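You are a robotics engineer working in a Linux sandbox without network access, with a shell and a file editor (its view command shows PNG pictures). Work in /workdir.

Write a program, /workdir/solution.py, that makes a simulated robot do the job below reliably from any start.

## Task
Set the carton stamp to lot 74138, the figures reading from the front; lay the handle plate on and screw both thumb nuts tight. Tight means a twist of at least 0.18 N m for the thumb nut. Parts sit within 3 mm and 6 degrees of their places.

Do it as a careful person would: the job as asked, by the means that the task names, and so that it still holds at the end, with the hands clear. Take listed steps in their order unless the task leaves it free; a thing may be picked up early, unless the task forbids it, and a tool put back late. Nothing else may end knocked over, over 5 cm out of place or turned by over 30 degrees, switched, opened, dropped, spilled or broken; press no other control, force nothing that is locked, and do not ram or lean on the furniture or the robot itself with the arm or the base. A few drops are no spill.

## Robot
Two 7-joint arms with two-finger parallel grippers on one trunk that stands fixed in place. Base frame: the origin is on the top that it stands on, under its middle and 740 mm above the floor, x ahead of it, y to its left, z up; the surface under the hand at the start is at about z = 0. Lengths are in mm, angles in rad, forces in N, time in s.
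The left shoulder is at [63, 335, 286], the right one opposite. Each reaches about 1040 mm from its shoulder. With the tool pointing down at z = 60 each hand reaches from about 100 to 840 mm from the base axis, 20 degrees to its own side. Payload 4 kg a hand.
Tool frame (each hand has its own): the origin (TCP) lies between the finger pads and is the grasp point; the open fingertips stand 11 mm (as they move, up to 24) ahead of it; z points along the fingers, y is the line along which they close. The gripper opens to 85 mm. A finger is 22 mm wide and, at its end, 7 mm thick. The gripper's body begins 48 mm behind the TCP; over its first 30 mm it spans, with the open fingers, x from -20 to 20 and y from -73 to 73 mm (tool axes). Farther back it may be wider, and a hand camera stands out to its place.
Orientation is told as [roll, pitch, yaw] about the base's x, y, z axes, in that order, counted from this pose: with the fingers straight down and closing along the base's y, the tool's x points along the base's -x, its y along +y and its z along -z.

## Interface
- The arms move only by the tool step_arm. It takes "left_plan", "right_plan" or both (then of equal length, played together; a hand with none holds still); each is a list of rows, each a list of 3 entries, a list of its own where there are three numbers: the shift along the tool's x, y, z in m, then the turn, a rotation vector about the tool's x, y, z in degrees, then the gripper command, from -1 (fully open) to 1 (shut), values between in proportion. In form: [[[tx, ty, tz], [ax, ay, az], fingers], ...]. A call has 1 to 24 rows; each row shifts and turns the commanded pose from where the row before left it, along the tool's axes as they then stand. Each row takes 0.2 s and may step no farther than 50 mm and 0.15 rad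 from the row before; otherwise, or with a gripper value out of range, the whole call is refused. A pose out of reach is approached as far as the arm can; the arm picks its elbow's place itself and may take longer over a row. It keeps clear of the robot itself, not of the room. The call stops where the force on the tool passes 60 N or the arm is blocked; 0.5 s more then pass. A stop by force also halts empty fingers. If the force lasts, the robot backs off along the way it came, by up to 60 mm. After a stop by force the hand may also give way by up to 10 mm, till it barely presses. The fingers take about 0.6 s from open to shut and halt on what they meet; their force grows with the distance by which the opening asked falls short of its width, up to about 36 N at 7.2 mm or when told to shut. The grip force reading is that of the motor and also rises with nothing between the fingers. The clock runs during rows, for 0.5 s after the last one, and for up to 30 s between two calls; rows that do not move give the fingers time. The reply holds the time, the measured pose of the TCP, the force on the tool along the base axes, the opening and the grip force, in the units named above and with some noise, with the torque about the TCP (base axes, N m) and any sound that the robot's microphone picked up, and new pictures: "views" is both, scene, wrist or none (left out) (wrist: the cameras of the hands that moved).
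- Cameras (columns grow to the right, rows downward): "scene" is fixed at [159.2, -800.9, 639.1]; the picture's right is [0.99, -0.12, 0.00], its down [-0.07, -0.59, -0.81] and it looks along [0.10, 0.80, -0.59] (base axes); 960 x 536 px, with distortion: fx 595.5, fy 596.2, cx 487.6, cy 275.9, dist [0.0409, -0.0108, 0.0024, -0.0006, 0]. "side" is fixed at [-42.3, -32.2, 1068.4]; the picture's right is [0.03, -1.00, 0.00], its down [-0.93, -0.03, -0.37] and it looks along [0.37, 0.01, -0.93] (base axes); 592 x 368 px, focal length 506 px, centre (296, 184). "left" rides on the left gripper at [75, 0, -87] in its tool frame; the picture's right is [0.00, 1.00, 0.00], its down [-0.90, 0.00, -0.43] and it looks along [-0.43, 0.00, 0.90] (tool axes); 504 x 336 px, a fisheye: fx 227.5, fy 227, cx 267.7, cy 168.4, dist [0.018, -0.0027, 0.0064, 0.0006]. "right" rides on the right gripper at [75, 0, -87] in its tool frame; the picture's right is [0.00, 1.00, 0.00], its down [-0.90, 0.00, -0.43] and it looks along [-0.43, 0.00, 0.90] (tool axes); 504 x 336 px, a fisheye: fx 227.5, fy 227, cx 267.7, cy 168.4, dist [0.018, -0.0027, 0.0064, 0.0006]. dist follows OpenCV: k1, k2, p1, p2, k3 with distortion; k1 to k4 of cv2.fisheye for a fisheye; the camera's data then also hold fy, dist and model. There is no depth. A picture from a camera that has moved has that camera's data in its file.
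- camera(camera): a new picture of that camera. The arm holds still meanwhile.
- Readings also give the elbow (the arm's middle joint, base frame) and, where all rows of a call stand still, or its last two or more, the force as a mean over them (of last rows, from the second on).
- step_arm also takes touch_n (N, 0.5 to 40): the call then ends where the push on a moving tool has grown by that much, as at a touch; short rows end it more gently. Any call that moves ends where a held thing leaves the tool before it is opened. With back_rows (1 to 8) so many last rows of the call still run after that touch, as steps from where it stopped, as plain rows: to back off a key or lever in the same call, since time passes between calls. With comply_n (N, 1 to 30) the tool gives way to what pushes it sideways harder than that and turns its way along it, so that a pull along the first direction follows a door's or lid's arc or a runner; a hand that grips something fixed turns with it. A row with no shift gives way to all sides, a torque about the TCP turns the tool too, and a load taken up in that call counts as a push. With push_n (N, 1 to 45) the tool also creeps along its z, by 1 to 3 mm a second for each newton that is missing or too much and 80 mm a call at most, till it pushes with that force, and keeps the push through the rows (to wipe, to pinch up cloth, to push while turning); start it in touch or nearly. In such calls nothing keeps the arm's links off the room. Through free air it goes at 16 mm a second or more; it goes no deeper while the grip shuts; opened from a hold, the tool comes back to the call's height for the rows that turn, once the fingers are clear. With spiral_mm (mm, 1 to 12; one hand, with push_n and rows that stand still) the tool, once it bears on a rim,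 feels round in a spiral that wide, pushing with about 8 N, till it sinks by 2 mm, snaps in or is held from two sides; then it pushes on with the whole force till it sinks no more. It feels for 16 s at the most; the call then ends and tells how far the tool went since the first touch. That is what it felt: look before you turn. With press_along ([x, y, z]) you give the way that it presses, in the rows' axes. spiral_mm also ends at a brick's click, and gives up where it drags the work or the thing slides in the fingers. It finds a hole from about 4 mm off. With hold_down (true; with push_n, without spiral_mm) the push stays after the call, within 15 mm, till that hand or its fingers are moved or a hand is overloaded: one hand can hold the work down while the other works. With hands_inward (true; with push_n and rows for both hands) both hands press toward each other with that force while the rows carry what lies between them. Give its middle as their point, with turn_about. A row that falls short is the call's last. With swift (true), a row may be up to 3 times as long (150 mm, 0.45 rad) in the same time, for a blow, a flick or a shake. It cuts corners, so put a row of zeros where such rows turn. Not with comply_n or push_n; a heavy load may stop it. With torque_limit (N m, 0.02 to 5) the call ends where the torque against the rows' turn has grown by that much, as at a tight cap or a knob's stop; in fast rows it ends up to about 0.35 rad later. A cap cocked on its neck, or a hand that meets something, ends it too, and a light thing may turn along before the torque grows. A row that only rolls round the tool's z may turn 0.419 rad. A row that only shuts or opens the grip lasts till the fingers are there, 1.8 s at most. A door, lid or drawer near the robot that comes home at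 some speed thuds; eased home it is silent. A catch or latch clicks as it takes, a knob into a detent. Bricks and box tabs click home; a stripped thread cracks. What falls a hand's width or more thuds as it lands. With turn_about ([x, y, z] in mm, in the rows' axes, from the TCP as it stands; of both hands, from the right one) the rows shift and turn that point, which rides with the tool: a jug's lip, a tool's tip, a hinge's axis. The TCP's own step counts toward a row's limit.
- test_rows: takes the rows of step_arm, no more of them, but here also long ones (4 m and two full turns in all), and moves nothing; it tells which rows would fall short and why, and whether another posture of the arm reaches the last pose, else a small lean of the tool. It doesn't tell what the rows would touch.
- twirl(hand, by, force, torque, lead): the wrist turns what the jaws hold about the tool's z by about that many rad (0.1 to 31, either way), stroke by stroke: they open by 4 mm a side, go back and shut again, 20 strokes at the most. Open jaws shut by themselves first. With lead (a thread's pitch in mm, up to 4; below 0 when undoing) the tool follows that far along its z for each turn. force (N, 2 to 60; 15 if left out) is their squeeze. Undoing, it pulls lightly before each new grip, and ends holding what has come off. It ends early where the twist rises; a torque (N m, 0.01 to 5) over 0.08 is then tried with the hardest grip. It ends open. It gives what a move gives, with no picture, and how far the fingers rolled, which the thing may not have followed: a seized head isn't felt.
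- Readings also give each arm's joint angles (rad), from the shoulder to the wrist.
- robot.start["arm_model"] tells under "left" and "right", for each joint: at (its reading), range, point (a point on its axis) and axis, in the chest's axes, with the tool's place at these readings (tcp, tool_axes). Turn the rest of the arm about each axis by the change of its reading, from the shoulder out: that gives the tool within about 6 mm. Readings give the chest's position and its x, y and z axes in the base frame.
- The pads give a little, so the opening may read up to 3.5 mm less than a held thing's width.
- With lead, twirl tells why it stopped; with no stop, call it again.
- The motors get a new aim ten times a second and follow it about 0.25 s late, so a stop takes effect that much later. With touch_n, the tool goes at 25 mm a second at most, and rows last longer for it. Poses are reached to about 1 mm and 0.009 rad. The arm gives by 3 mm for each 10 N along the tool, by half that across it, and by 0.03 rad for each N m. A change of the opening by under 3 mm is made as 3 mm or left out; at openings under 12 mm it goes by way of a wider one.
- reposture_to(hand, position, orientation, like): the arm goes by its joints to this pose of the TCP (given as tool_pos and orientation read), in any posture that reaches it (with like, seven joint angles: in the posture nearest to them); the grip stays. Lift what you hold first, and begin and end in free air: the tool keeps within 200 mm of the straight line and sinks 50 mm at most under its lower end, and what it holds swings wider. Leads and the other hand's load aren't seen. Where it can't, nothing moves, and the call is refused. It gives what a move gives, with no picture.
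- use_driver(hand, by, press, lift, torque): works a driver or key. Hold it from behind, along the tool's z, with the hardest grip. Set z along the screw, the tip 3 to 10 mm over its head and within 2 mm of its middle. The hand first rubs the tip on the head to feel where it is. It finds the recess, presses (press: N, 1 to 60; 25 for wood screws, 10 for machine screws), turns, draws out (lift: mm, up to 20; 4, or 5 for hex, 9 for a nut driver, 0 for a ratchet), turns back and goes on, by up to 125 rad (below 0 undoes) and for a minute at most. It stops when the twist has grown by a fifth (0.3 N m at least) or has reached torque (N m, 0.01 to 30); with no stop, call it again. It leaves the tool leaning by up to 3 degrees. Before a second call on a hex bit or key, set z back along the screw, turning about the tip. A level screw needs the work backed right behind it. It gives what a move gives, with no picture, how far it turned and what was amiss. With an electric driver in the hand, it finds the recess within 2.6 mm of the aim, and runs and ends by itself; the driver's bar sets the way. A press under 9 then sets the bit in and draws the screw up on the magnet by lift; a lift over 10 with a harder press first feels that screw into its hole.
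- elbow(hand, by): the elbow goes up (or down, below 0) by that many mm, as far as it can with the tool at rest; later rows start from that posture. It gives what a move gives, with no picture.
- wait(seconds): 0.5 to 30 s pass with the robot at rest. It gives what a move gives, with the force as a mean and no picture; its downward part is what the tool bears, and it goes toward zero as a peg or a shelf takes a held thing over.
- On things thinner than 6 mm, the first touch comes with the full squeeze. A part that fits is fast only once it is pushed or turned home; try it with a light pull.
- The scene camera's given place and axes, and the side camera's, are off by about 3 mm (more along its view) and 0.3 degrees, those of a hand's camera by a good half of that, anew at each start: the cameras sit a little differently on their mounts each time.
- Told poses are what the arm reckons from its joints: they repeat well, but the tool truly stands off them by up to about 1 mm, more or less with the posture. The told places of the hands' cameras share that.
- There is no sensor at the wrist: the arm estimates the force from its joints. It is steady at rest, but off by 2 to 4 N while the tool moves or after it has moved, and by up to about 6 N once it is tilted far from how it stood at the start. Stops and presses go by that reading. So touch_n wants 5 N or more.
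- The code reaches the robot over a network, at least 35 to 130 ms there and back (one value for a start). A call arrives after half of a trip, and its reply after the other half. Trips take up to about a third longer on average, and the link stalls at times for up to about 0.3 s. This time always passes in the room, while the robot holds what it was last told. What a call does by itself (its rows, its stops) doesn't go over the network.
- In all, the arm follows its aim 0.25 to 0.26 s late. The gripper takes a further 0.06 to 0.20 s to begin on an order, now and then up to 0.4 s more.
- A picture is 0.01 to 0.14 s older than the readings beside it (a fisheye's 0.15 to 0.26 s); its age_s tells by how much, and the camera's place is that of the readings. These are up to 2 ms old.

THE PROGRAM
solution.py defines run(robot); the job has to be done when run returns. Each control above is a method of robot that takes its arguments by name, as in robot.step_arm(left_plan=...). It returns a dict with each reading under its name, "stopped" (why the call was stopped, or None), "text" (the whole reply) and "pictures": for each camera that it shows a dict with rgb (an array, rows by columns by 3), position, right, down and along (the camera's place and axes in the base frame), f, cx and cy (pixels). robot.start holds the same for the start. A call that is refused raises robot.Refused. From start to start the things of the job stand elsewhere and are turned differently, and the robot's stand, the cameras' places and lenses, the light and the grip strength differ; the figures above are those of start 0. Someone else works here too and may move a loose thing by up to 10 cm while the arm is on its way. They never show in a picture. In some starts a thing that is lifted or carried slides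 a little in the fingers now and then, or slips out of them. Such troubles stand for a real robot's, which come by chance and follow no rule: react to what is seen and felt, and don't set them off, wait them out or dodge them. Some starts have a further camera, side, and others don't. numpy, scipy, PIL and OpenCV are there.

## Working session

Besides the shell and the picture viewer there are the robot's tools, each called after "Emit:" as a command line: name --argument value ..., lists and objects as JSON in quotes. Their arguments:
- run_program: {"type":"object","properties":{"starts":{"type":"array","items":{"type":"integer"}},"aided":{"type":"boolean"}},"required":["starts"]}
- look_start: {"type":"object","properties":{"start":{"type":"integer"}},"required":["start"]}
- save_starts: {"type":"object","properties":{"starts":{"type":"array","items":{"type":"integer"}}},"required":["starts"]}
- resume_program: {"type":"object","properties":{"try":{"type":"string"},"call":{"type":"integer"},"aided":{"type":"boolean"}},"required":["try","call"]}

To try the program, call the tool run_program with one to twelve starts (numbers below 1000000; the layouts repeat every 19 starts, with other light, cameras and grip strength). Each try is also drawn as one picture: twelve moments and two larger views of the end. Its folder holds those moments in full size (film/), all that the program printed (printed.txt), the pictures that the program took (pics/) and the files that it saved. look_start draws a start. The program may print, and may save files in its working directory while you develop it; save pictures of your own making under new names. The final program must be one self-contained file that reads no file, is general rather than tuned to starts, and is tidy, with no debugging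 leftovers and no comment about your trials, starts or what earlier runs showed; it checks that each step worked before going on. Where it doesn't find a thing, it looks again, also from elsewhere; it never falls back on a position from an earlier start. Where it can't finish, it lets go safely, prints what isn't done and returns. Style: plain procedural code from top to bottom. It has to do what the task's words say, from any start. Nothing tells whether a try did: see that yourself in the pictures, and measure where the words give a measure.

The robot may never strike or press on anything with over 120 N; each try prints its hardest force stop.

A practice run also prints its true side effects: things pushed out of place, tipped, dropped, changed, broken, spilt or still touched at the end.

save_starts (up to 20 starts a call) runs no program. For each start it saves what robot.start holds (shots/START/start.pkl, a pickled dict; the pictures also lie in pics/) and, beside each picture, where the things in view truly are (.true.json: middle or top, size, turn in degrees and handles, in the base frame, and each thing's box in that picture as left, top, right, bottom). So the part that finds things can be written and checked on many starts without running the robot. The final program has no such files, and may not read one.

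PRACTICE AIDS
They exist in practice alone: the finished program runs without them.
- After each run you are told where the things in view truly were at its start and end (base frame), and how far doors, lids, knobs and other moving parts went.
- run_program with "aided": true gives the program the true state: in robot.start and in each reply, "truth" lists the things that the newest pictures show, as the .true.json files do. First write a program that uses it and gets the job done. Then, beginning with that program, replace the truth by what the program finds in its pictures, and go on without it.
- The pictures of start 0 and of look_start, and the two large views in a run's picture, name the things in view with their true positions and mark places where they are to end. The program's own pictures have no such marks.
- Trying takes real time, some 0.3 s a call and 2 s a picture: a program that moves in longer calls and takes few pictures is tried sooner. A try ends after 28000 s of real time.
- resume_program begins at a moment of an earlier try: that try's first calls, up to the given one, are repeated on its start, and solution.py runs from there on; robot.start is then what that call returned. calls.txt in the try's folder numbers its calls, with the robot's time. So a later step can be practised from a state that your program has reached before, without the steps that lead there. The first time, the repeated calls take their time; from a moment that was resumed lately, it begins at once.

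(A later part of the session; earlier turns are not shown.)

```bash
cd /workdir && cat dev/p6_handle.py dev/p7_job.py dev/harness.py
```

```text
# ---------------------------------------------------------------- taking and putting down

HOVER = 50.0


def grasps_of(kind, holds, pitches, offsets):
    """Tool poses in a thing's frame, with the width between the fingers, a cost, and whether the hold is straight from above.

    A hold is a turn of the closing line, its middle, its width and its cost; an offset tells how far the
    fingertips lie aside of and beyond that middle, and what that costs."""
    rows = [(pose(turn @ about(Y, np.radians(pitch)) @ DOWN, centre) @ shift(aside, 0, deep - fingertip(width)),
             width, cost + extra, pitch == 0 and cost == 0 and (aside, deep) == offsets[0][:2])
            for turn, centre, width, cost in holds for pitch in pitches for aside, deep, extra in offsets]
    frames, widths, costs, straight = map(np.array, zip(*rows))
    fits = np.zeros(len(rows), bool)
    for width in set(widths):
        fits[widths == width] = hand_clearance(shift(0, 0, 500) @ frames[widths == width], width + 3, thing_boxes(dict(kind=kind, frame=shift(0, 0, 500)))) > 0
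    return dict(frames=frames[fits], widths=widths[fits], costs=costs[fits], straight=straight[fits])


GRASPS = dict(
    type=grasps_of("type", [(turn @ about(Z, half), *hold) for half in (0, np.pi) for turn, *hold in
                    ((np.eye(3), (0, 0, 10.6), 25.7, 0), (about(Z, np.pi / 2), (0, 0, 10.6), 19.3, 0.1),
                     (np.eye(3), (0, 0, -11), 19.6, 0.8), (about(Z, np.pi / 2), (0, 0, -11), 15.2, 0.8), (about(X, np.pi / 2), (0, 0, 0), 38.8, 1.2))], range(-180, 180, 15),
                   [(0, 3, 0.2), (0, 8, 0), (4, 6, 0.3), (-4, 6, 0.3), (4, 1, 0.7), (-4, 1, 0.7), (0, -2, 1.0)]),
    nut=grasps_of("nut", [(about(Z, i * np.pi / 12), (0, 0, 2), 27.8, 0) for i in range(24)], range(-180, 180, 15),
                  [(0, 6, 0), (0, 3, 0.4), (0, 0, 1.2)]),
    plate=grasps_of("plate", [(about(Z, i * np.pi / 2), (0, 0, 17), 32.0, 0.1 * (i % 2 == 0)) for i in range(4)], range(-105, 106, 15),
                    [(0, 15, 0), (0, 9, 0.3), (5, 9, 0.6), (-5, 9, 0.6)]))
STANCES = dict(type=[(np.eye(3), 0)] + [(about(axis, np.pi / 2), 4) for axis in (X, Y, -X, -Y)],
               nut=[(np.eye(3), 0), (about(X, np.pi / 2), 6), (about(X, -np.pi / 2), 6)], plate=[(np.eye(3), 0), (about(X, 1.5), 4), (about(X, -1.5), 4)])


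def upright_boxes():
    return world["tall"] + stand_boxes() + column_boxes("left") + column_boxes("right")


def room_at(spots, thing):
    """How much room a hand would have round a thing at each spot; it needs more beside what is tall."""
    return np.min([box_distance(spots, *part) for part in boxes_of([thing])] + [box_distance(spots, *part) - 60 for part in upright_boxes()], 0)


def free_stands(thing):
    """Poses in which a thing can be stood on a free part of the table, and their costs."""
    kind, holder, boxes = thing["kind"], world["holder"][:3, 3], boxes_of([thing]) + upright_boxes()
    spots = np.array(list(itertools.product(range(140, 540, 20), range(-480, 481, 20), [5.0])))
    room = room_at(spots, thing)
    costs = (np.linalg.norm(spots - thing["frame"][:3, 3], axis=1) + np.linalg.norm(spots - holder, axis=1)) / 500 - np.minimum(room, 80) / 60
    costs += 1.5 * sum(~in_reach(hand, pose(DOWN, spots + 35 * Z)) for hand in HANDS) + 0.3 * int(thing["tries"]) * state["random"].random(len(spots))
    chosen = []
    for i in np.argsort(costs):
        if room[i] > 36 and all(np.linalg.norm(spots[i] - spots[j]) > 55 for j in chosen):
            chosen.append(i)
    rows = [(pose(about(Z, yaw) @ turn, spots[i]), costs[i] + extra) for i in chosen[:16] for turn, extra in STANCES[kind]
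            for yaw in np.arange(12) * np.pi / 6]
    frames, costs = map(np.array, zip(*rows))
    frames[:, 2, 3] -= lowest(SHAPES[kind], frames)
    clear = clearance(moved_spheres(shift(0, 0, 20) @ frames, outline_spheres(kind)), [(shift(0, 0, 20) @ frame, half) for frame, half in boxes]) > 12
    return frames[clear], costs[clear]


def closed_clearance(tools, widths, spare, boxes):
    """The hand's clearance at tool poses and on the way up from them, with the fingers so much wider than each width."""
    gaps = np.zeros(len(tools))
    for width in np.unique(widths):
        above = pose(place=np.outer((0, 12, 28, HOVER), Z))[:, None] @ tools[widths == width]
        gaps[widths == width] = hand_clearance(above, width + spare, boxes).min(0)
    return gaps


def usable_grasps(hand, thing, straight):
    """The grasps by which a hand can take a thing where it is, with the opening for each."""
    grasps = GRASPS[thing["kind"]]
    tools = thing["frame"] @ grasps["frames"]
    keep = (tools[:, 2, 2] < -0.35) & in_reach(hand, tools) & (grasps["straight"] | (not straight))
    frames, widths, costs, tools = grasps["frames"][keep], grasps["widths"][keep], grasps["costs"][keep], tools[keep]
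    boxes = obstacles(hand, [thing])
    spares = np.array([20, 14, 8])
    gaps = np.minimum([closed_clearance(tools, widths, spare, boxes + thing_boxes(thing)) for spare in spares],
                      closed_clearance(tools, widths, 0, boxes))
    risks = 0.25 * np.maximum(5 - gaps, 0) + 0.04 * (20 - spares[:, None]) + 100 * (gaps < 1)
    costs = costs + risks.min(0) + 0.5 * (np.pi - lean(tools))
    keep = costs < 50
    return frames[keep], widths[keep], (widths + spares[risks.argmin(0)])[keep], costs[keep]


def placing_costs(hand, thing, tools, widths):
    """What it costs to let a thing go at each tool pose; infinite where the hand cannot."""
    boxes = obstacles(hand, [thing])
    gaps = np.minimum(closed_clearance(tools, widths, 0, boxes), closed_clearance(tools, widths, 14, boxes))
    return np.where(gaps > 1.5, 0.2 * np.maximum(8 - gaps, 0), np.inf)


def transfer_path(hand, pick, place, long_way):
    """The way that a hand would take with a thing, in a fixed number of poses."""
    corners = [shift(0, 0, HOVER) @ pick, pick, lifted(pick, 160), lifted(place, 160), shift(0, 0, -20) @ place]
    legs = [glide(a, b, steps, long_way and steps > 9) for a, b, steps in zip(corners, corners[1:], (1, 3, 22, 4))]
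    return np.concatenate([corners[:1], legs[0], legs[1], bowed(hand, legs[2]), legs[3]])


def landing(tool, goal):
    """The path by which a held thing comes down on its goal; over the holder it goes on into the seat."""
    return np.array([shift(0, 0, 25) @ tool, shift(0, 0, -20 * (goal[2, 3] > 45)) @ tool])


def plan_for(hand, thing, goals, goal_costs, straight):
    """The best way for a hand to take a thing to one of the goals: grasp, opening, path, posture and cost; or None."""
    frames, widths, openings, costs = usable_grasps(hand, thing, straight)
    costs = costs + 0.7 * int(thing["tries"]) * (state["random"].random(len(costs)) + state["random"].random())
    picks, places, loads = thing["frame"] @ frames, goals[:, None] @ frames, moved_spheres(inverse(frames), outline_spheres(thing["kind"]))
    costs = goal_costs[:, None] + costs + 0.5 * (np.pi - lean(places)) + 0.2 * apart(picks, places)[1]
    pairs = np.argwhere((places[..., 2, 2] < -0.35) & in_reach(hand, places))
    pairs = pairs[hand_clearance(places[tuple(pairs.T)], 30, []) > 0] if len(pairs) else pairs
    pairs = pairs[np.argsort(costs[tuple(pairs.T)])][:4000]
    for first in range(0, len(pairs), 400):
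        goal, grasp = pairs[first:first + 400].T
        total = costs[goal, grasp] + placing_costs(hand, thing, places[goal, grasp], widths[grasp])
        order = [i for i in np.argsort(total) if np.isfinite(total[i])]
        order = [i for rank, i in enumerate(order) if (grasp[order[:rank]] == grasp[i]).sum() < 6][:24]
        if not order:
            continue
        goal, grasp, total = (np.tile(column[order], 2) for column in (goal, grasp, total))
        long_way = np.arange(len(total)) >= len(order)
        paths = np.array([transfer_path(hand, *ends) for ends in zip(picks[grasp], places[goal, grasp], long_way)])
        gaps = np.array([hand_clearance(path[4:-4], 30, obstacles(hand, [thing]), load).min() for path, load in zip(paths, loads[grasp])])
        for cost, i, joints in best_paths(hand, paths, total + 0.5 * long_way + 4 * (gaps < 18), openings[grasp]):
            if can_carry(hand, thing, paths[i, 0], joints, landing(places[goal[i], grasp[i]], goals[goal[i]]), widths[grasp[i]], loads[grasp[i]]):
                return dict(cost=cost, hand=hand, grasp=frames[grasp[i]], width=widths[grasp[i]], opening=openings[grasp[i]],
                            goal=goals[goal[i]], path=paths[i], joints=joints)
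    return None


def can_carry(hand, thing, *journey):
    """Whether there will be a way for the hand once it has taken the thing up."""
    things = world["things"]
    forget(thing)
    way = next(ways(hand, *journey), None)
    world["things"] = things
    return way is not None


def plan(thing, goals, goal_costs, straight):
    """The better of the two hands' plans, or None."""
    options = [plan_for(hand, thing, goals, goal_costs, straight) for hand in HANDS]
    return min(filter(None, options), key=lambda option: option["cost"], default=None)


def is_holding(hand, thing):
    return thing["width"] - 5 < gap_of(hand) < thing["width"] + 3


def look_in_hand(hand):
    """See whether the held thing has slid or turned between the fingers; returns the view."""
    thing, view = state[hand]["thing"], painted(snap(hand))
    kind, axes, before = thing["kind"], view["tool"][:3, :3], view["tool"] @ thing["held"]
    if not is_holding(hand, thing):
        raise Trouble(f"the {kind} has left the fingers")
    thing["frame"] = before
    steady = dict(type=(0.7, 0.2, 0.2, 0.004, 0.01, 0.004), nut=(0.7, 0.2, 0.2, 0.01, 0.01, 0.004), plate=(2, 0.2, 2, 0.1, 0.1, 0.1))[kind]
    loose = dict(type=(1, 0.2, 4, 0.004, 0.15, 0.004), nut=(1, 0.2, 4, 0.1, 0.15, 0.004), plate=(4, 0.2, 4, 0.2, 0.5, 0.2))[kind]
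    pivot, screens = view["tool"] @ shift(0, 0, 18), screens_round(thing)
    turns = (0, -0.2, 0.2) + (-0.5, 0.5, -0.9, 0.9) * (kind == "plate")
    guesses = [shift(0, 0, -slide) @ pivot @ pose(about(Y, turn)) @ inverse(pivot) @ before for turn in turns for slide in (0, 3, 7)]
    fits = [(*align(SHAPES[kind], before, [view], (4, 3, 2, 1.5, 1.5), steady, screens, axes), 0.12)]
    fits += [(*align(SHAPES[kind], guess, [view], (5, 4, 3, 2, 1.5, 1.5), loose, screens, axes), 0) for guess in guesses]
    frame, quality, _ = max(fits, key=lambda fit: fit[1] + fit[2] - 0.1 * apart(fit[0], before)[1])
    dbg("  in hand", kind, (frame[:3, 3] - before[:3, 3]) @ axes, np.degrees(rotvec(axes.T @ frame[:3, :3] @ before[:3, :3].T @ axes)), round(quality, 2), round(fits[0][1], 2), frame[:3, 3])
    if quality > 0.2:
        thing.update(frame=frame, held=inverse(view["tool"]) @ frame)
    state[hand]["load"] = moved_spheres(thing["held"], outline_spheres(kind))
    return view


def reach_round(thing, choice):
    """Bring the open fingers round a thing by a planned grasp, after seeing that it is still where it was."""
    hand, kind, views, planned = choice["hand"], thing["kind"], thing["views"], thing["frame"]
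    rest(OTHER[hand])
    go(hand, choice["path"], choice["joints"], choice["opening"])
    view = painted(snap(hand))
    world["views"], thing["views"] = [view], []
    frame = refit(kind, [planned], [view, view] + views, [thing])[0]
    if kind == "nut" or frame[:3, 0] @ planned[:3, 0] < 0:  # the shapes look the same when turned about their z
        spin = heading(frame[:3, :3].T @ planned[:3, 0])
        frame = frame @ pose(about(Z, spin if kind == "nut" else np.pi))
    if not bears_out(view, thing, frame, 0.24) or apart(frame, planned)[0] > 7 or apart(frame, planned)[1] > 0.25:
        raise Trouble(f"the {kind} is no longer where it was")
    tool = frame @ choice["grasp"]
    move(hand, [shift(0, 0, HOVER - 12) @ tool])
    thing.update(frame=frame, held=inverse(choice["grasp"]), width=choice["width"])
    state[hand]["thing"], world["views"] = thing, []
    if follow(hand, [steered(hand, tool)], 20, touch_n=10):
        raise Trouble(f"the fingers met something on their way down to the {kind}")
    return tool


def take(thing, choice):
    """Take a thing up by a planned grasp."""
    hand, tool = choice["hand"], reach_round(thing, choice)
    off = (thing["frame"][:3, 3] - spot(tool_of(hand), thing["held"][:3, 3])) @ tool[:3, :3]
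    thing["held"] = shift(off[0], 0, off[2]) @ thing["held"]
    fingers(hand, 0)
    if not is_holding(hand, thing):
        raise Trouble(f"the fingers did not close on the {thing['kind']}")
    forget(thing)
    move(hand, [shift(0, 0, 12) @ state[hand]["aim"], shift(0, 0, HOVER) @ state[hand]["aim"]], 20)
    look_in_hand(hand)


def carry_to(hand, goals, costs):
    """Bring the held thing to a little above the cheapest goal that the arm can get it to; returns that goal's index."""
    thing = state[hand]["thing"]
    tools = goals @ inverse(thing["held"])
    costs = costs + 0.5 * (np.pi - lean(tools)) + 0.2 * apart(tools, state[hand]["aim"])[1]
    order = [i for i in np.argsort(costs) if tools[i, 2, 2] < -0.3 and in_reach(hand, tools[i])]
    if order:
        costs[order] += placing_costs(hand, thing, shift(0, 0, 3) @ tools[order], np.full(len(order), thing["width"]))
    for i in sorted(order, key=lambda i: costs[i])[:15]:
        way = way_to(hand, landing(tools[i], goals[i])) if np.isfinite(costs[i]) else None
        if way is not None:
            move(hand, way)
            return i
    raise Trouble(f"the {hand} hand cannot bring the {thing['kind']} where it is wanted")


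def release(hand):
    """Open the fingers, note where that leaves the thing, and draw the hand up."""
    thing, state[hand]["thing"], state[hand]["load"], world["views"] = state[hand]["thing"], None, NO_LOAD, []
    thing["views"] = []
    if not is_known(thing):
        thing.update(frame=tool_of(hand) @ thing["held"], lost=not is_holding(hand, thing))
        world["things"].append(thing)
    fingers(hand, max(thing["width"] + 14, gap_of(hand)))
    move(hand, [shift(0, 0, 8) @ state[hand]["aim"], shift(0, 0, HOVER) @ state[hand]["aim"]], 25)


def stand_down(hand, planned=None):
    """Stand the held thing on a free part of the table and let it go."""
    thing = state[hand]["thing"]
    goals, costs = free_stands(thing)
    if planned is not None:
        goals, costs = np.concatenate([goals, [planned]]), np.r_[costs, costs.min() - 3]
    goal = goals[carry_to(hand, goals, costs)]
    look_in_hand(hand)
    tool = goal @ inverse(thing["held"])
    move(hand, [shift(0, 0, 20) @ tool])
    follow(hand, [shift(0, 0, 6) @ tool], 5, touch_n=6) or follow(hand, [shift(0, 0, -0.5) @ tool], 1.5, touch_n=6)
    release(hand)


def slide_clear(thing):
    """Draw a thing toward more room with the shut fingertips pressed on its top; False if that cannot be done."""
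    points = carry(thing["frame"], SHAPES[thing["kind"]]["patches"][:, :3])
    top = points[points[:, 2] > points[:, 2].max() - 1.5].mean(0)
    slides = np.vstack([ring(span, 0, sides=16) for span in (50, 90)])
< truncated lines 255-320 >
...) < height and lean(local) < tilt and facing > 0.99


def seated(kind):
    return [thing for thing in things_of(kind) if any(sits_at(thing, seat) for seat in own_seats(thing))]


def all_seated(kind):
    return all(any(sits_at(thing, seat) for thing in seated(kind)) for seat in SEATS[kind])


def free_seats(thing):
    """The poses in the holder's frame in which a thing can be put in now."""
    others = [other["frame"] for other in things_of(thing["kind"]) if other is not thing]
    seats = [seat for seat in own_seats(thing) if all(apart(world["holder"] @ seat, other)[0] > 14 for other in others)]
    turns = dict(type=1, plate=2, nut=24)[thing["kind"]]
    return np.array([seat @ pose(about(Z, 2 * np.pi * i / turns)) for seat in seats for i in range(turns)]).reshape(-1, 4, 4)


def loose(kind):
    """The things of a kind that may be needed and are not in their seats, the likeliest to succeed first."""
    things = [thing for thing in things_of(kind) if not among(thing, seated(kind))]
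    if kind == "type":
        spares = [thing for thing in things if thing["figure"] and thing["figure"] not in LOT]
        racked = [thing for thing in things if apart(world["rack"] @ POCKETS, thing["frame"])[0].min() < 5]
        unclear = [thing for thing in racked if not thing["figure"] and len(spares) < COUNTS["type"] - len(LOT)]
        things = [thing for thing in things if not among(thing, spares + unclear)]
    return sorted(things, key=lambda thing: thing["tries"] + 0.5 * (not is_upright(thing)))


def entries(thing):
    """The poses from which a thing can be lowered into a free seat."""
    return shift(0, 0, ENTRY[thing["kind"]] + 2) @ world["holder"] @ free_seats(thing)


def onward_cost(thing, frame, stands):
    """What the next move of a thing would cost if it stood in that pose: to its seat, or from lying to upright."""
    before, thing["frame"] = thing["frame"], frame
    goals = entries(thing) if is_upright(thing) else stands[lean(stands) < 0.1]
    choice = plan(thing, goals, np.zeros(len(goals)), is_upright(thing))
    thing["frame"] = before
    return choice["cost"] if choice else 30


def stand_anew(thing):
    """Stand a thing on a free part of the table, upright if one move can do that; False if no hand can take it."""
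    stands, costs = free_stands(thing)
    distance, angle = apart(stands, thing["frame"])
    for stance in (lean(stands) < 0.1, lean(stands) > 0.1):
        left, choices = stance & ((distance > 25) | (angle > 0.4)), []
        while len(choices) < 6 and all(onward > 7 for onward, _ in choices):
            choice = plan(thing, stands[left], costs[left], False)
            if not choice:
                break
            choices.append((onward_cost(thing, choice["goal"], stands), choice))
            away, turned = apart(stands, choice["goal"])
            left &= (away > 120) | (turned > 0.6)
        if choices:
            onward, choice = min(choices, key=lambda entry: entry[0] + entry[1]["cost"])
            dbg("staging", thing["kind"], choice["hand"], round(choice["cost"], 1), round(onward, 1), len(choices), choice["opening"], choice["width"], choice["goal"][:3, 3], np.degrees(lean(choice["goal"])).round(), np.degrees(np.pi - lean(choice["path"][[1, -1]])))
            take(thing, choice)
            stand_down(choice["hand"], choice["goal"])
            thing["tries"] += 0.3
            return True
    return False


def make_room(thing):
    """Move the nearest other loose part of the job away from a thing that no hand can get at; False if there is none."""
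    others = [other for kind in SEATS for other in loose(kind) if other is not thing and other["views"]
              and np.hypot(*(other["frame"] - world["holder"])[:2, 3]) > STUD_SPAN + 5]
    gaps = [min(box_distance(middle(thing), *part) for part in thing_boxes(other)) for other in others]
    return any(gaps[i] < 70 and stand_anew(others[i]) for i in np.argsort(gaps))


def refit_holder(view, held):
    """Place the holder as this camera sees it now, so that the errors of camera and arm cancel."""
    screens = [part for thing in world["things"] + [held] for part in thing_boxes(thing)]
    frame, quality = align(SHAPES["holder"], world["holder"], [view], (4, 3, 2, 1.5, 1.5), (2, 2, 0.1, 1e-3, 1e-3, 0.02), screens)
    dbg("  holder", frame[:3, 3], np.degrees(heading(frame[:3, 0])).round(2), round(quality, 2))
    frame[2, 3] = HOLDER_TOP
    if quality > 0.35:
        world["holder"] = frame
    elif held["kind"] != "nut":  # with a nut over a stud, the camera may face away from the holder
        world["moved"] = True
        raise Trouble("the holder is no longer where it was")


def map_anew():
    """Find the furniture again; the things that were in the holder are taken to have gone with it."""
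    before, inside = world["holder"], [thing for kind in SEATS for thing in seated(kind)]
    map_furniture(survey_anew())
    world.update(moved=False, views=[])
    for thing in inside:
        thing["frame"] = world["holder"] @ inverse(before) @ thing["frame"]


def insert(hand, seat):
    """Lower the held thing into its seat; where it meets the rim or a stud's tip, the hand feels round for the way in."""
    thing = state[hand]["thing"]
    entry = ENTRY[thing["kind"]]

    def tool_at(rise):
        return shift(0, 0, rise) @ world["holder"] @ seat @ inverse(thing["held"])

    def is_in():
        dbg("  DEPTH", thing["kind"], tool_of(hand)[:3, 3] - tool_at(0)[:3, 3])
        return tool_of(hand)[2, 3] < tool_at(GUIDED[thing["kind"]])[2, 3]

    for _ in range(3):
        for rise in (12, 6):
            refit_holder(look_in_hand(hand), thing)
            move(hand, [steered(hand, tool_at(entry + rise))], 15)
        move(hand, [steered(hand, tool_at(entry + 3))])
        follow(hand, [steered(hand, tool_at(-1))], 2, touch_n=6)
        if not is_in() and is_holding(hand, thing):
            note(hand, state["robot"].step_arm(**{hand + "_plan": [[[0, 0, 0], [0, 0, 0], 1]] * 2}, push_n=8, spiral_mm=3))
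        if is_in() or not is_holding(hand, thing):
            return release(hand)
        move(hand, [shift(0, 0, 25) @ state[hand]["aim"]], 10)
    raise Trouble(f"the {thing['kind']} does not go into its seat")


def fit_in(thing):
    """Take a thing to its seat if a hand can do so with a hold from straight above; else bring it nearer to that."""
    seats, goals = free_seats(thing), entries(thing)
    choice = is_identified(thing) and plan(thing, goals, np.zeros(len(goals)), True)
    if choice:
        dbg("direct", thing["kind"], thing["figure"], choice["hand"], round(choice["cost"], 1), choice["opening"])
        take(thing, choice)
        insert(choice["hand"], seats[carry_to(choice["hand"], goals, np.zeros(len(goals)))])
    elif not (thing["tries"] < 3 and stand_anew(thing) or make_room(thing) or thing["tries"] >= 1 and slide_clear(thing)):
        thing["views"] = []
        raise Trouble(f"no hand can take the {thing['kind']} where it lies")


def fit_next(kind):
    """One step toward having the things of a kind in their seats; True once they are."""
    if all_seated(kind):
        return True
    for thing in loose(kind):
        if thing["tries"] < 5:
            try:
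                fit_in(thing)
            except Trouble:
                thing["tries"] += 1
                raise
            return False
    print(f"a {kind} is missing; looking over the table again")
    world["things"] = [thing for thing in world["things"] if thing["kind"] != kind] + seated(kind)
    world["views"] = []
    take_stock(survey_anew())
    return False


def wind(nut, angle):
    """Turn a nut on its stud by that angle at most (below 0 undoes it); True if it came to be tight on the way."""
    choice = plan(nut, nut["frame"] @ pose(about(Z, np.arange(24) * np.pi / 12)), np.zeros(24), True)
    nut["tries"] += 0.2
    if not choice:
        nut["views"] = []
        raise Trouble("no hand can get at the nut on its stud")
    hand, calls = choice["hand"], int(np.ceil(abs(angle) / 20))
    over = (reach_round(nut, choice) - nut["frame"])[:3, 3]
    for call in range(calls):
        if call:
            move(hand, [steered(hand, pose(tool_of(hand)[:3, :3], nut["frame"][:3, 3] + over))])
        reply = note(hand, state["robot"].twirl(hand=hand, by=angle / calls, torque=TWIST if angle > 0 else 2 * TWIST, lead=THREAD_PITCH * np.sign(angle)))
        nut["frame"] = shift(0, 0, -THREAD_PITCH * np.sign(angle) * abs(reply.get("fingers rolled", 0)) / (2 * np.pi)) @ nut["frame"]
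        if reply["stopped"]:
            break
    release(hand)
    examine(nut)
    told = re.search(r"about ([\d.]+) N m", reply["stopped"] or "")
    tight = "torque asked" in (reply["stopped"] or "") or bool(told) and float(told[1]) > 1.2 * TIGHT
    if reply["stopped"] and not tight or not among(nut, seated("nut")):
        raise Trouble(f"the nut did not turn on its stud as it should ({reply['stopped']})")
    return tight


def start_nuts():
    """One step toward having both nuts on their studs and run down to just over the plate, which one alone would lever up."""
    for nut in seated("nut"):
        rise = nut["frame"][2, 3] - NUT_SEAT
        dbg("nut rise", rise)
        if rise > 2.8:
            wind(nut, 2 * np.pi * (THREAD_LENGTH - 0.45 if rise > THREAD_LENGTH - 2 else rise - 1.3) / THREAD_PITCH)
            return False
    return fit_next("nut")


def tighten_nuts():
    """Tighten the nuts in turn; True if both hold the twist and the plate lies flat. If it does not, the low nut is eased."""
    if not start_nuts():
        return False
    high, low = sorted(seated("nut"), key=lambda nut: -nut["frame"][2, 3])
    if not all(wind(nut, 18) for nut in (high, low, high)):
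        return False
    if not things_of("plate"):
        take_stock(survey_anew())
    for plate in things_of("plate"):
        slope = examine(plate) and plate["frame"][2, 0] * np.sign(plate["frame"][:3, 0] @ (high["frame"] - low["frame"])[:3, 3])
        dbg("plate slope", np.degrees(slope), plate["frame"][:3, 3])
        if abs(slope) > 0.02:
            lever = STUD_SPAN - 2.5 * SLOT_PITCH
            wind(low if slope > 0 else high, -2 * np.pi * (lever * abs(slope) + 0.3) / THREAD_PITCH)
            return False
    return bool(seated("plate"))


def clear_hands():
    for hand in HANDS:
        rest(hand)
    return True


def keep_at(step, tries):
    """Repeat a step until it tells that its part of the job is done; before each, free the hands and check what has moved."""
    for _ in range(tries):
        try:
            for hand in HANDS:
                let_go(hand)
            if world["moved"]:
                map_anew()
            for thing in [thing for thing in world["things"] if not thing["views"]]:
                examine(thing)
            if step():
                return True
        except (Trouble, state["robot"].Refused) as trouble:
            print(trouble)
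    return False


def run(robot):
    begin(robot)
    steps = [(f"set the types to {LOT}", lambda: fit_next("type"), 45), ("lay the handle plate on", lambda: fit_next("plate"), 16),
             ("screw the thumb nuts on", start_nuts, 24), ("tighten the thumb nuts", tighten_nuts, 8)]
    try:
        take_stock(survey())
        while steps and keep_at(*steps[0][1:]):
            steps.pop(0)
    except (Trouble, robot.Refused) as trouble:
        print(trouble)
    keep_at(clear_hands, 3)
    print("Not done: " + "; ".join(step[0] for step in steps) if steps else f"The stamp is set to lot {LOT}, with both nuts tight.")


# ======== development harness (not part of the final program)
import pickle as _pk, time as _tm, traceback as _tb
np.set_printoptions(precision=2, suppress=True, linewidth=170)
_LOG = []
import builtins as _bi
_F = open('debug.txt', 'w')
def dbg(*a): _bi.print(*a, file=_F, flush=True)
def print(*a):
    dbg('>>', *a); _SAID.append(' '.join(map(str, a)))
    if _SAID.count(_SAID[-1]) < 3 and 'holder' in world: _STATES.append(_freeze(_SAID[-1]))
_STATES = []
def _freeze(why):
    import copy
    def slim(v): return v and {k: v[k] for k in ("hand","tool","gap","camera")}
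    w = {k: v for k, v in world.items() if k not in ('views', 'things')}
    w['things'] = [dict(t, views=[slim(v) for v in t['views']]) for t in world['things']]; w['views'] = []
    st = {h: dict(state[h], thing=state[h]['thing'] and dict(state[h]['thing'], views=[])) for h in HANDS}
    return copy.deepcopy(dict(why=why, call=_W.n, world=w, hands=st, readings={k: v for k, v in state['readings'].items() if k not in ('pictures', 'truth')}))
_keep_at = keep_at
def keep_at(step, tries):
    def logged():
        _STATES.append(_freeze('step')); return step()
    return _keep_at(logged, tries)
_SAID = []
_run, _snap = run, snap
def snap(hand):
    v = _snap(hand)
    _LOG.append(dict(view={k: v[k] for k in ('hand','tool','gap','rgb','focal','centre','dist','camera')}, joints={h: joints_of(h) for h in HANDS}, truth=_W.truth, call=_W.n, time=state["readings"]["time"], tag=_tb.extract_stack()[-2].name))
    return v
class _W:
    n = 0; truth = None
    def __init__(s, r): s.r = r; s.start = r.start; s.Refused = r.Refused
    def __getattr__(s, name):
        f = getattr(s.r, name)
        def g(**k):
            _W.n += 1
            try: out = f(**k)
            except s.r.Refused as e:
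                dbg(f'   [{_W.n}] {name} REFUSED', e, *([k, joints_of(k['hand'])] if 'hand' in k else [])); raise
            if 'truth' in out: _W.truth = out['truth']
            if name == 'test_rows':
                if 'short' in out['text']: dbg(f'   [{_W.n}] test', out['text'][:200])
            elif name != 'camera':
                h = k.get('hand') or ('left' if 'left_plan' in k else 'right' if 'right_plan' in k else 'right')
                extra = {a: b for a, b in k.items() if a not in ('left_plan', 'right_plan', 'hand', 'position', 'orientation', 'like')}
                known = ('left_', 'right_', 'chest', 'time', 'left joints', 'right joints', 'head')
                more = [l for l in out['text'].split('\n') if not l.startswith(known)]
                dbg(f'   [{_W.n}] t={out["time"]} {name} {h[0]} {extra or ""} p={out[h + "_tool_pos"]} o={out[h + "_orientation"]} gap={out[h + "_finger_gap"]} g={out[h + "_grasp_force"]} F={out[h + "_contact_force"]}', *[m[:260] for m in more], *([np.array(out[h + '_joint angles'])] if name in ('twirl', 'reposture_to') else []))
            return out
        return g
def run(robot):
    t0 = _tm.time()
    try: _run(_W(robot))
    finally:
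        _bi.print('real', round(_tm.time() - t0), 'cpu', round(_tm.process_time()), 'MB', __import__('resource').getrusage(0).ru_maxrss // 1024, '|', ' | '.join(_SAID[-2:])[-300:])
        _pk.dump(dict(states=_STATES, log=_LOG, start={k: v for k, v in robot.start.items() if k != 'pictures'}, pictures={h: p for h, p in robot.start.get('pictures', {}).items() if h in HANDS}), open('log.pkl', 'wb'))
```

Emit:
run_program --starts '[0,1,2,12,15,18]' --aided true

```text
start 0: the program ran to its end; ended at 1268 s after 736 calls; force stops 0; side effects: none; picture: runs/017_start0/film.png
truly, at the start (base frame, mm): figure seven type middle [452.0, 289.0, 10.0], turned 23.0 degrees; figure four type middle [372.0, 218.0, 31.0], turned -78.0 degrees; figure one type middle [310.0, 402.0, 13.0], turned 21.0 degrees; figure three type middle [217.0, 259.0, 10.0], turned 177.0 degrees; figure eight type middle [314.0, 154.0, 31.0], turned -78.0 degrees; handle plate middle [275.0, -249.0, 43.0], turned 172.0 degrees; thumb nut middle [279.0, -382.0, 11.0], turned -65.0 degrees; thumb nut middle [396.0, -166.0, 12.0], turned -125.0 degrees; stamp leaflet middle [575.0, -35.0, 133.0], turned -85.0 degrees; figure zero type middle [352.0, 316.0, 31.0], turned -78.0 degrees; type holder middle [348.0, -20.0, 41.0], turned -90.0 degrees; setting cradle middle [348.0, -20.0, 12.0], turned -90.0 degrees; figure two type middle [383.0, 169.0, 31.0], turned -78.0 degrees; type rack middle [333.0, 235.0, 11.0], turned -78.0 degrees; stamp parts board middle [342.0, -274.0, 9.0], turned -95.0 degrees; figure five type middle [293.0, 252.0, 31.0], turned -78.0 degrees
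truly, at the end (base frame, mm): figure seven type middle [348.0, 22.0, 26.0], turned -90.0 degrees; figure four type middle [348.0, 0.0, 26.0], turned -90.0 degrees; figure one type middle [348.0, -20.0, 26.0], turned -90.0 degrees; figure three type middle [348.0, -41.0, 26.0], turned -90.0 degrees; figure eight type middle [348.0, -62.0, 27.0], turned -90.0 degrees; handle plate middle [348.0, -21.0, 78.0], turned 90.0 degrees; thumb nut middle [348.0, 60.0, 61.0], turned 148.0 degrees; thumb nut middle [348.0, -100.0, 61.0], turned -48.0 degrees
real 2346 cpu 202 MB 623 | The stamp is set to lot 74138, with both nuts tight.

start 1: the program ran to its end; ended at 2286 s after 1441 calls; force stops 0; side effects: none; picture: runs/017_start1/film.png
truly, at the start (base frame, mm): figure seven type middle [332.0, 325.0, 10.0], turned 65.0 degrees; figure four type middle [318.0, 160.0, 31.0], turned -90.0 degrees; figure one type middle [134.0, 154.0, 20.0], turned -100.0 degrees; figure three type middle [374.0, 178.0, 10.0], turned 129.0 degrees; figure eight type middle [248.0, 110.0, 31.0], turned -90.0 degrees; handle plate middle [252.0, -410.0, 40.0], turned 161.0 degrees; thumb nut middle [361.0, -306.0, 16.0], turned 115.0 degrees; thumb nut middle [226.0, -278.0, 16.0], turned -74.0 degrees; stamp leaflet middle [509.0, -136.0, 133.0], turned -89.0 degrees; figure zero type middle [318.0, 260.0, 31.0], turned -90.0 degrees; type holder middle [298.0, -70.0, 41.0], turned -90.0 degrees; setting cradle middle [298.0, -70.0, 12.0], turned -90.0 degrees; figure five type middle [248.0, 210.0, 31.0], turned -90.0 degrees; figure two type middle [318.0, 110.0, 31.0], turned -90.0 degrees; type rack middle [283.0, 185.0, 11.0], turned -90.0 degrees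; stamp parts board middle [293.0, -323.0, 9.0], turned -102.0 degrees
truly, at the end (base frame, mm): figure seven type middle [298.0, -28.0, 26.0], turned -90.0 degrees; figure four type middle [298.0, -49.0, 26.0], turned -90.0 degrees; figure one type middle [298.0, -70.0, 26.0], turned -90.0 degrees; figure three type middle [298.0, -91.0, 26.0], turned -90.0 degrees; figure eight type middle [298.0, -112.0, 27.0], turned -90.0 degrees; handle plate middle [298.0, -70.0, 78.0], turned -91.0 degrees; thumb nut middle [298.0, -150.0, 61.0], turned -152.0 degrees; thumb nut middle [299.0, 10.0, 61.0], turned -150.0 degrees
real 3824 cpu 388 MB 710 | the right hand did not get where it was sent (stopped in row 4 (right hand): the held thing left the tool; the commanded pose is now the measured one) | The stamp is set to lot 74138, with both nuts tight.

start 2: the program ran to its end; ended at 1357 s after 750 calls; force stops 0; side effects: none; picture: runs/017_start2/film.png
truly, at the start (base frame, mm): figure seven type middle [268.0, 260.0, 31.0], turned -90.0 degrees; figure four type middle [268.0, 210.0, 31.0], turned -90.0 degrees; figure one type middle [201.0, 430.0, 20.0], turned -11.0 degrees; figure three type middle [198.0, 210.0, 31.0], turned -90.0 degrees; figure eight type middle [297.0, 111.0, 10.0], turned 0.0 degrees; handle plate middle [230.0, -191.0, 23.0], turned -16.0 degrees; thumb nut middle [275.0, -178.0, 16.0], turned -87.0 degrees; thumb nut middle [251.0, -388.0, 11.0], turned -126.0 degrees; stamp leaflet middle [486.0, 85.0, 133.0], turned -91.0 degrees; type holder middle [248.0, -20.0, 41.0], turned -90.0 degrees; setting cradle middle [248.0, -20.0, 12.0], turned -90.0 degrees; figure zero type middle [268.0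, 310.0, 31.0], turned -90.0 degrees; figure two type middle [268.0, 160.0, 31.0], turned -90.0 degrees; figure five type middle [198.0, 260.0, 31.0], turned -90.0 degrees; type rack middle [233.0, 235.0, 11.0], turned -90.0 degrees; stamp parts board middle [266.0, -276.0, 9.0], turned -97.0 degrees
truly, at the end (base frame, mm): figure seven type middle [248.0, 21.0, 26.0], turned -90.0 degrees; figure four type middle [248.0, 1.0, 26.0], turned -90.0 degrees; figure one type middle [248.0, -21.0, 26.0], turned -90.0 degrees; figure three type middle [249.0, -42.0, 26.0], turned -90.0 degrees; figure eight type middle [249.0, -63.0, 27.0], turned -90.0 degrees; handle plate middle [248.0, -21.0, 78.0], turned 90.0 degrees; thumb nut middle [248.0, -101.0, 61.0], turned -81.0 degrees; thumb nut middle [248.0, 59.0, 61.0], turned 143.0 degrees
real 2487 cpu 207 MB 569 | no hand can take the nut where it lies | The stamp is set to lot 74138, with both nuts tight.

start 12: the program ran to its end; ended at 1182 s after 674 calls; force stops 0; side effects: none; picture: runs/017_start12/film.png
truly, at the start (base frame, mm): figure seven type middle [334.0, 238.0, 10.0], turned 135.0 degrees; figure four type middle [311.0, 159.0, 20.0], turned -49.0 degrees; figure one type middle [302.0, 350.0, 20.0], turned -14.0 degrees; figure three type middle [180.0, 407.0, 13.0], turned 2.0 degrees; figure eight type middle [198.0, 160.0, 31.0], turned -90.0 degrees; handle plate middle [196.0, -403.0, 40.0], turned -69.0 degrees; thumb nut middle [266.0, -196.0, 13.0], turned -106.0 degrees; thumb nut middle [318.0, -260.0, 16.0], turned 108.0 degrees; stamp leaflet middle [479.0, 88.0, 133.0], turned -82.0 degrees; figure zero type middle [268.0, 310.0, 31.0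], turned -90.0 degrees; type holder middle [248.0, -20.0, 41.0], turned -90.0 degrees; setting cradle middle [248.0, -20.0, 12.0], turned -90.0 degrees; figure two type middle [268.0, 160.0, 31.0], turned -90.0 degrees; figure five type middle [198.0, 260.0, 31.0], turned -90.0 degrees; type rack middle [233.0, 235.0, 11.0], turned -90.0 degrees
truly, at the end (base frame, mm): figure seven type middle [248.0, 22.0, 26.0], turned -90.0 degrees; figure four type middle [248.0, 1.0, 26.0], turned -90.0 degrees; figure one type middle [248.0, -20.0, 26.0], turned -90.0 degrees; figure three type middle [249.0, -41.0, 26.0], turned -90.0 degrees; figure eight type middle [248.0, -62.0, 27.0], turned -90.0 degrees; handle plate middle [249.0, -20.0, 78.0], turned -90.0 degrees; thumb nut middle [249.0, -100.0, 61.0], turned -7.0 degrees; thumb nut middle [249.0, 60.0, 61.0], turned 17.0 degrees
real 2226 cpu 171 MB 470 | The stamp is set to lot 74138, with both nuts tight.

start 15: the program ran to its end; ended at 1337 s after 684 calls; force stops 0; side effects: none; picture: runs/017_start15/film.png
truly, at the start (base frame, mm): figure seven type middle [215.0, -37.0, 19.0], turned -90.0 degrees; figure four type middle [268.0, 60.0, 31.0], turned -90.0 degrees; figure one type middle [181.0, 221.0, 10.0], turned -60.0 degrees; figure three type middle [198.0, 60.0, 31.0], turned -90.0 degrees; figure eight type middle [198.0, 10.0, 31.0], turned -90.0 degrees; handle plate middle [309.0, -545.0, 46.0], turned 115.0 degrees; thumb nut middle [287.0, -374.0, 16.0], turned -107.0 degrees; thumb nut middle [149.0, -507.0, 8.0], turned -13.0 degrees; stamp leaflet middle [468.0, -62.0, 133.0], turned -87.0 degrees; type holder middle [248.0, -170.0, 41.0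], turned -90.0 degrees; setting cradle middle [248.0, -170.0, 12.0], turned -90.0 degrees; figure two type middle [268.0, 10.0, 31.0], turned -90.0 degrees; stamp parts board middle [259.0, -446.0, 9.0], turned -99.0 degrees; figure zero type middle [268.0, 160.0, 31.0], turned -90.0 degrees; type rack middle [233.0, 85.0, 11.0], turned -90.0 degrees; figure five type middle [198.0, 110.0, 31.0], turned -90.0 degrees
truly, at the end (base frame, mm): figure seven type middle [247.0, -128.0, 27.0], turned -89.0 degrees; figure four type middle [247.0, -149.0, 27.0], turned -90.0 degrees; figure one type middle [247.0, -170.0, 27.0], turned -90.0 degrees; figure three type middle [247.0, -191.0, 26.0], turned -90.0 degrees; figure eight type middle [247.0, -212.0, 26.0], turned -90.0 degrees; handle plate middle [247.0, -169.0, 78.0], turned 90.0 degrees; thumb nut middle [247.0, -90.0, 62.0], turned -111.0 degrees; thumb nut middle [247.0, -250.0, 61.0], turned -71.0 degrees
real 2398 cpu 180 MB 674 | The stamp is set to lot 74138, with both nuts tight.

start 18: the program ran to its end; ended at 1358 s after 731 calls; force stops 0; side effects: none; picture: runs/017_start18/film.png
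truly, at the start (base frame, mm): figure seven type middle [320.0, 207.0, 31.0], turned -89.0 degrees; figure four type middle [149.0, 241.0, 10.0], turned 168.0 degrees; figure one type middle [266.0, 354.0, 10.0], turned 73.0 degrees; figure three type middle [251.0, 156.0, 31.0], turned -89.0 degrees; figure eight type middle [252.0, 106.0, 31.0], turned -89.0 degrees; handle plate middle [324.0, -415.0, 50.0], turned 79.0 degrees; thumb nut middle [267.0, -316.0, 16.0], turned -156.0 degrees; thumb nut middle [201.0, -409.0, 8.0], turned -177.0 degrees; stamp leaflet middle [532.0, -7.0, 133.0], turned -101.0 degrees; figure zero type middle [319.0, 257.0, 31.0], turned -89.0 degrees; type holder middle [298.0, -70.0, 41.0], turned -90.0 degrees; setting cradle middle [298.0, -70.0, 12.0], turned -90.0 degrees; figure two type middle [322.0, 107.0, 31.0], turned -89.0 degrees; figure five type middle [250.0, 206.0, 31.0], turned -89.0 degrees; type rack middle [285.0, 181.0, 11.0], turned -89.0 degrees; stamp parts board middle [303.0, -373.0, 9.0], turned -97.0 degrees
truly, at the end (base frame, mm): figure seven type middle [297.0, -27.0, 26.0], turned -90.0 degrees; figure four type middle [298.0, -48.0, 26.0], turned -90.0 degrees; figure one type middle [298.0, -69.0, 27.0], turned -89.0 degrees; figure three type middle [298.0, -91.0, 27.0], turned -90.0 degrees; figure eight type middle [299.0, -111.0, 27.0], turned -90.0 degrees; handle plate middle [298.0, -69.0, 78.0], turned 90.0 degrees; thumb nut middle [298.0, 11.0, 61.0], turned 107.0 degrees; thumb nut middle [299.0, -149.0, 62.0], turned -109.0 degrees
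real 2456 cpu 206 MB 554 | the fingers did not close on the type | The stamp is set to lot 74138, with both nuts tight.
```

```bash
cd /workdir && cat story.sh && grep -n -E "^>>|^direct|^staging|^slid" runs/017_start1/debug.txt | cut -c1-200 | head -90
```

```text
#!/bin/bash
# usage: story.sh RUN [from] [to]  -- the decisions of a run
grep -n "^>>\|^stock\|^staging\|^direct\|REFUSED\|^nut rise\|^plate slope\|^cradle\|^rack\|^board\|^leaflet" runs/$1/debug.txt | awk -F: -v a=${2:-0} -v b=${3:-99999} '$1>=a && $1<=b' | cut -c1-${W:-130} | awk '{k=$0; sub(/^[0-9]+:/,"",k); if(k!=p) print; p=k}'
135:direct type 4 right 0.4 45.7
147:>> the right hand did not get where it was sent (stopped in row 9 (right hand): the held thing left the tool; the commanded pose is now the measured one)
164:direct type 8 right 0.5 45.7
181:>> the right hand did not get where it was sent (None)
203:staging type right 5.5 2.7 2 39.6 19.6 [440.   220.     9.65] 90.0 [0. 0.]
229:staging type right 7.5 3.5 1 35.2 15.2 [200.    20.    12.85] 90.0 [45. 45.]
266:staging type right 6.0 4.2 3 45.7 25.7 [500.   180.     9.65] 90.0 [15. 15.]
293:staging type right 4.6 2.8 2 45.7 25.7 [420.   220.     9.65] 90.0 [0. 0.]
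320:staging type left 3.5 0.7 1 39.3 19.3 [200.   20.   19.4] 0.0 [45. 45.]
337:>> the left hand did not get where it was sent (stopped in row 4 (left hand): the held thing left the tool; the commanded pose is now the measured one)
354:staging type left 3.7 2.1 1 45.7 25.7 [180.  100.   19.4] 0.0 [31.57 60.  ]
383:direct type 7 left 1.9 45.7
418:direct type 8 left 1.1 45.7
440:>> the left hand did not get where it was sent (None)
444:>> the left hand did not get where it was sent (None)
456:staging type right 3.6 1.4 1 45.7 25.7 [440.  220.   19.4] 0.0 [31.54 60.  ]
488:staging type right -0.4 30 6 45.7 25.7 [440.  220.   19.4] 0.0 [0. 0.]
515:staging type right 0.2 30 6 45.7 25.7 [440.  220.   19.4] 0.0 [0. 0.]
542:staging type right 10.5 4.4 1 39.6 19.6 [200.   -60.     9.65] 90.0 [49.64 45.  ]
570:staging type right 0.4 30 6 39.3 19.3 [480.  220.   19.4] 0.0 [0. 0.]
597:staging type left 4.5 1.1 1 39.3 19.3 [200.   20.   19.4] 0.0 [37.09 45.  ]
630:direct type 1 left 3.0 45.7
667:staging type left 3.5 2.4 1 45.7 25.7 [200.  -80.   19.4] 0.0 [45. 45.]
696:direct type 4 left 2.0 45.7
731:staging type left 0.4 30 6 45.7 25.7 [480.  220.   19.4] 0.0 [0. 0.]
760:direct type 8 left 3.1 45.7
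768:>> the fingers did not close on the type
805:>> no hand can take the type where it lies
813:direct type 3 left 1.8 45.7
825:>> the left hand did not get where it was sent (stopped in row 10 (left hand): the held thing left the tool; the commanded pose is now the measured one)
842:direct type 3 left 2.1 45.7
876:slide left [200.79 -21.5   19.37] [ 0. 25.  0.] [[ -0.87   0.5    0.   200.89]
895:staging type left 7.7 4.2 1 35.2 15.2 [200.   -20.    12.85] 90.0 [43.59 45.  ]
925:staging type right 3.6 1.2 1 39.3 19.3 [ 200.  -120.    19.4] 0.0 [21.28 60.  ]
958:direct type 8 right 2.5 45.7
992:staging plate right 1.7 1.1 1 52.0 32.0 [ 200. -120.   32.] 0.0 [15. 15.]
1018:direct plate None right 1.1 52.0
1027:>> the right hand did not get where it was sent (stopped in row 3 (right hand): the held thing left the tool; the commanded pose is now the measured one)
1043:direct plate None right 1.5 52.0
1076:direct nut None left 2.3 47.8
1133:direct nut None right 2.4 47.8
1149:>> the right hand did not get where it was sent (stopped in row 4 (right hand): the held thing left the tool; the commanded pose is now the measured one)
1166:staging nut right 8.2 30 6 47.8 27.8 [200.  -80.   13.9] 90.0 [15. 15.]
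1193:staging nut right 7.3 30 6 47.8 27.8 [180.   80.   13.9] 90.0 [15. 15.]
1220:staging nut right 7.5 6.1 5 47.8 27.8 [180.  100.   13.9] 90.0 [0. 0.]
1247:staging nut right 5.5 1.1 1 47.8 27.8 [200.  -20.    7.5] 0.0 [45. 45.]
1275:direct nut None right 1.1 47.8
1389:>> The stamp is set to lot 74138, with both nuts tight.
```

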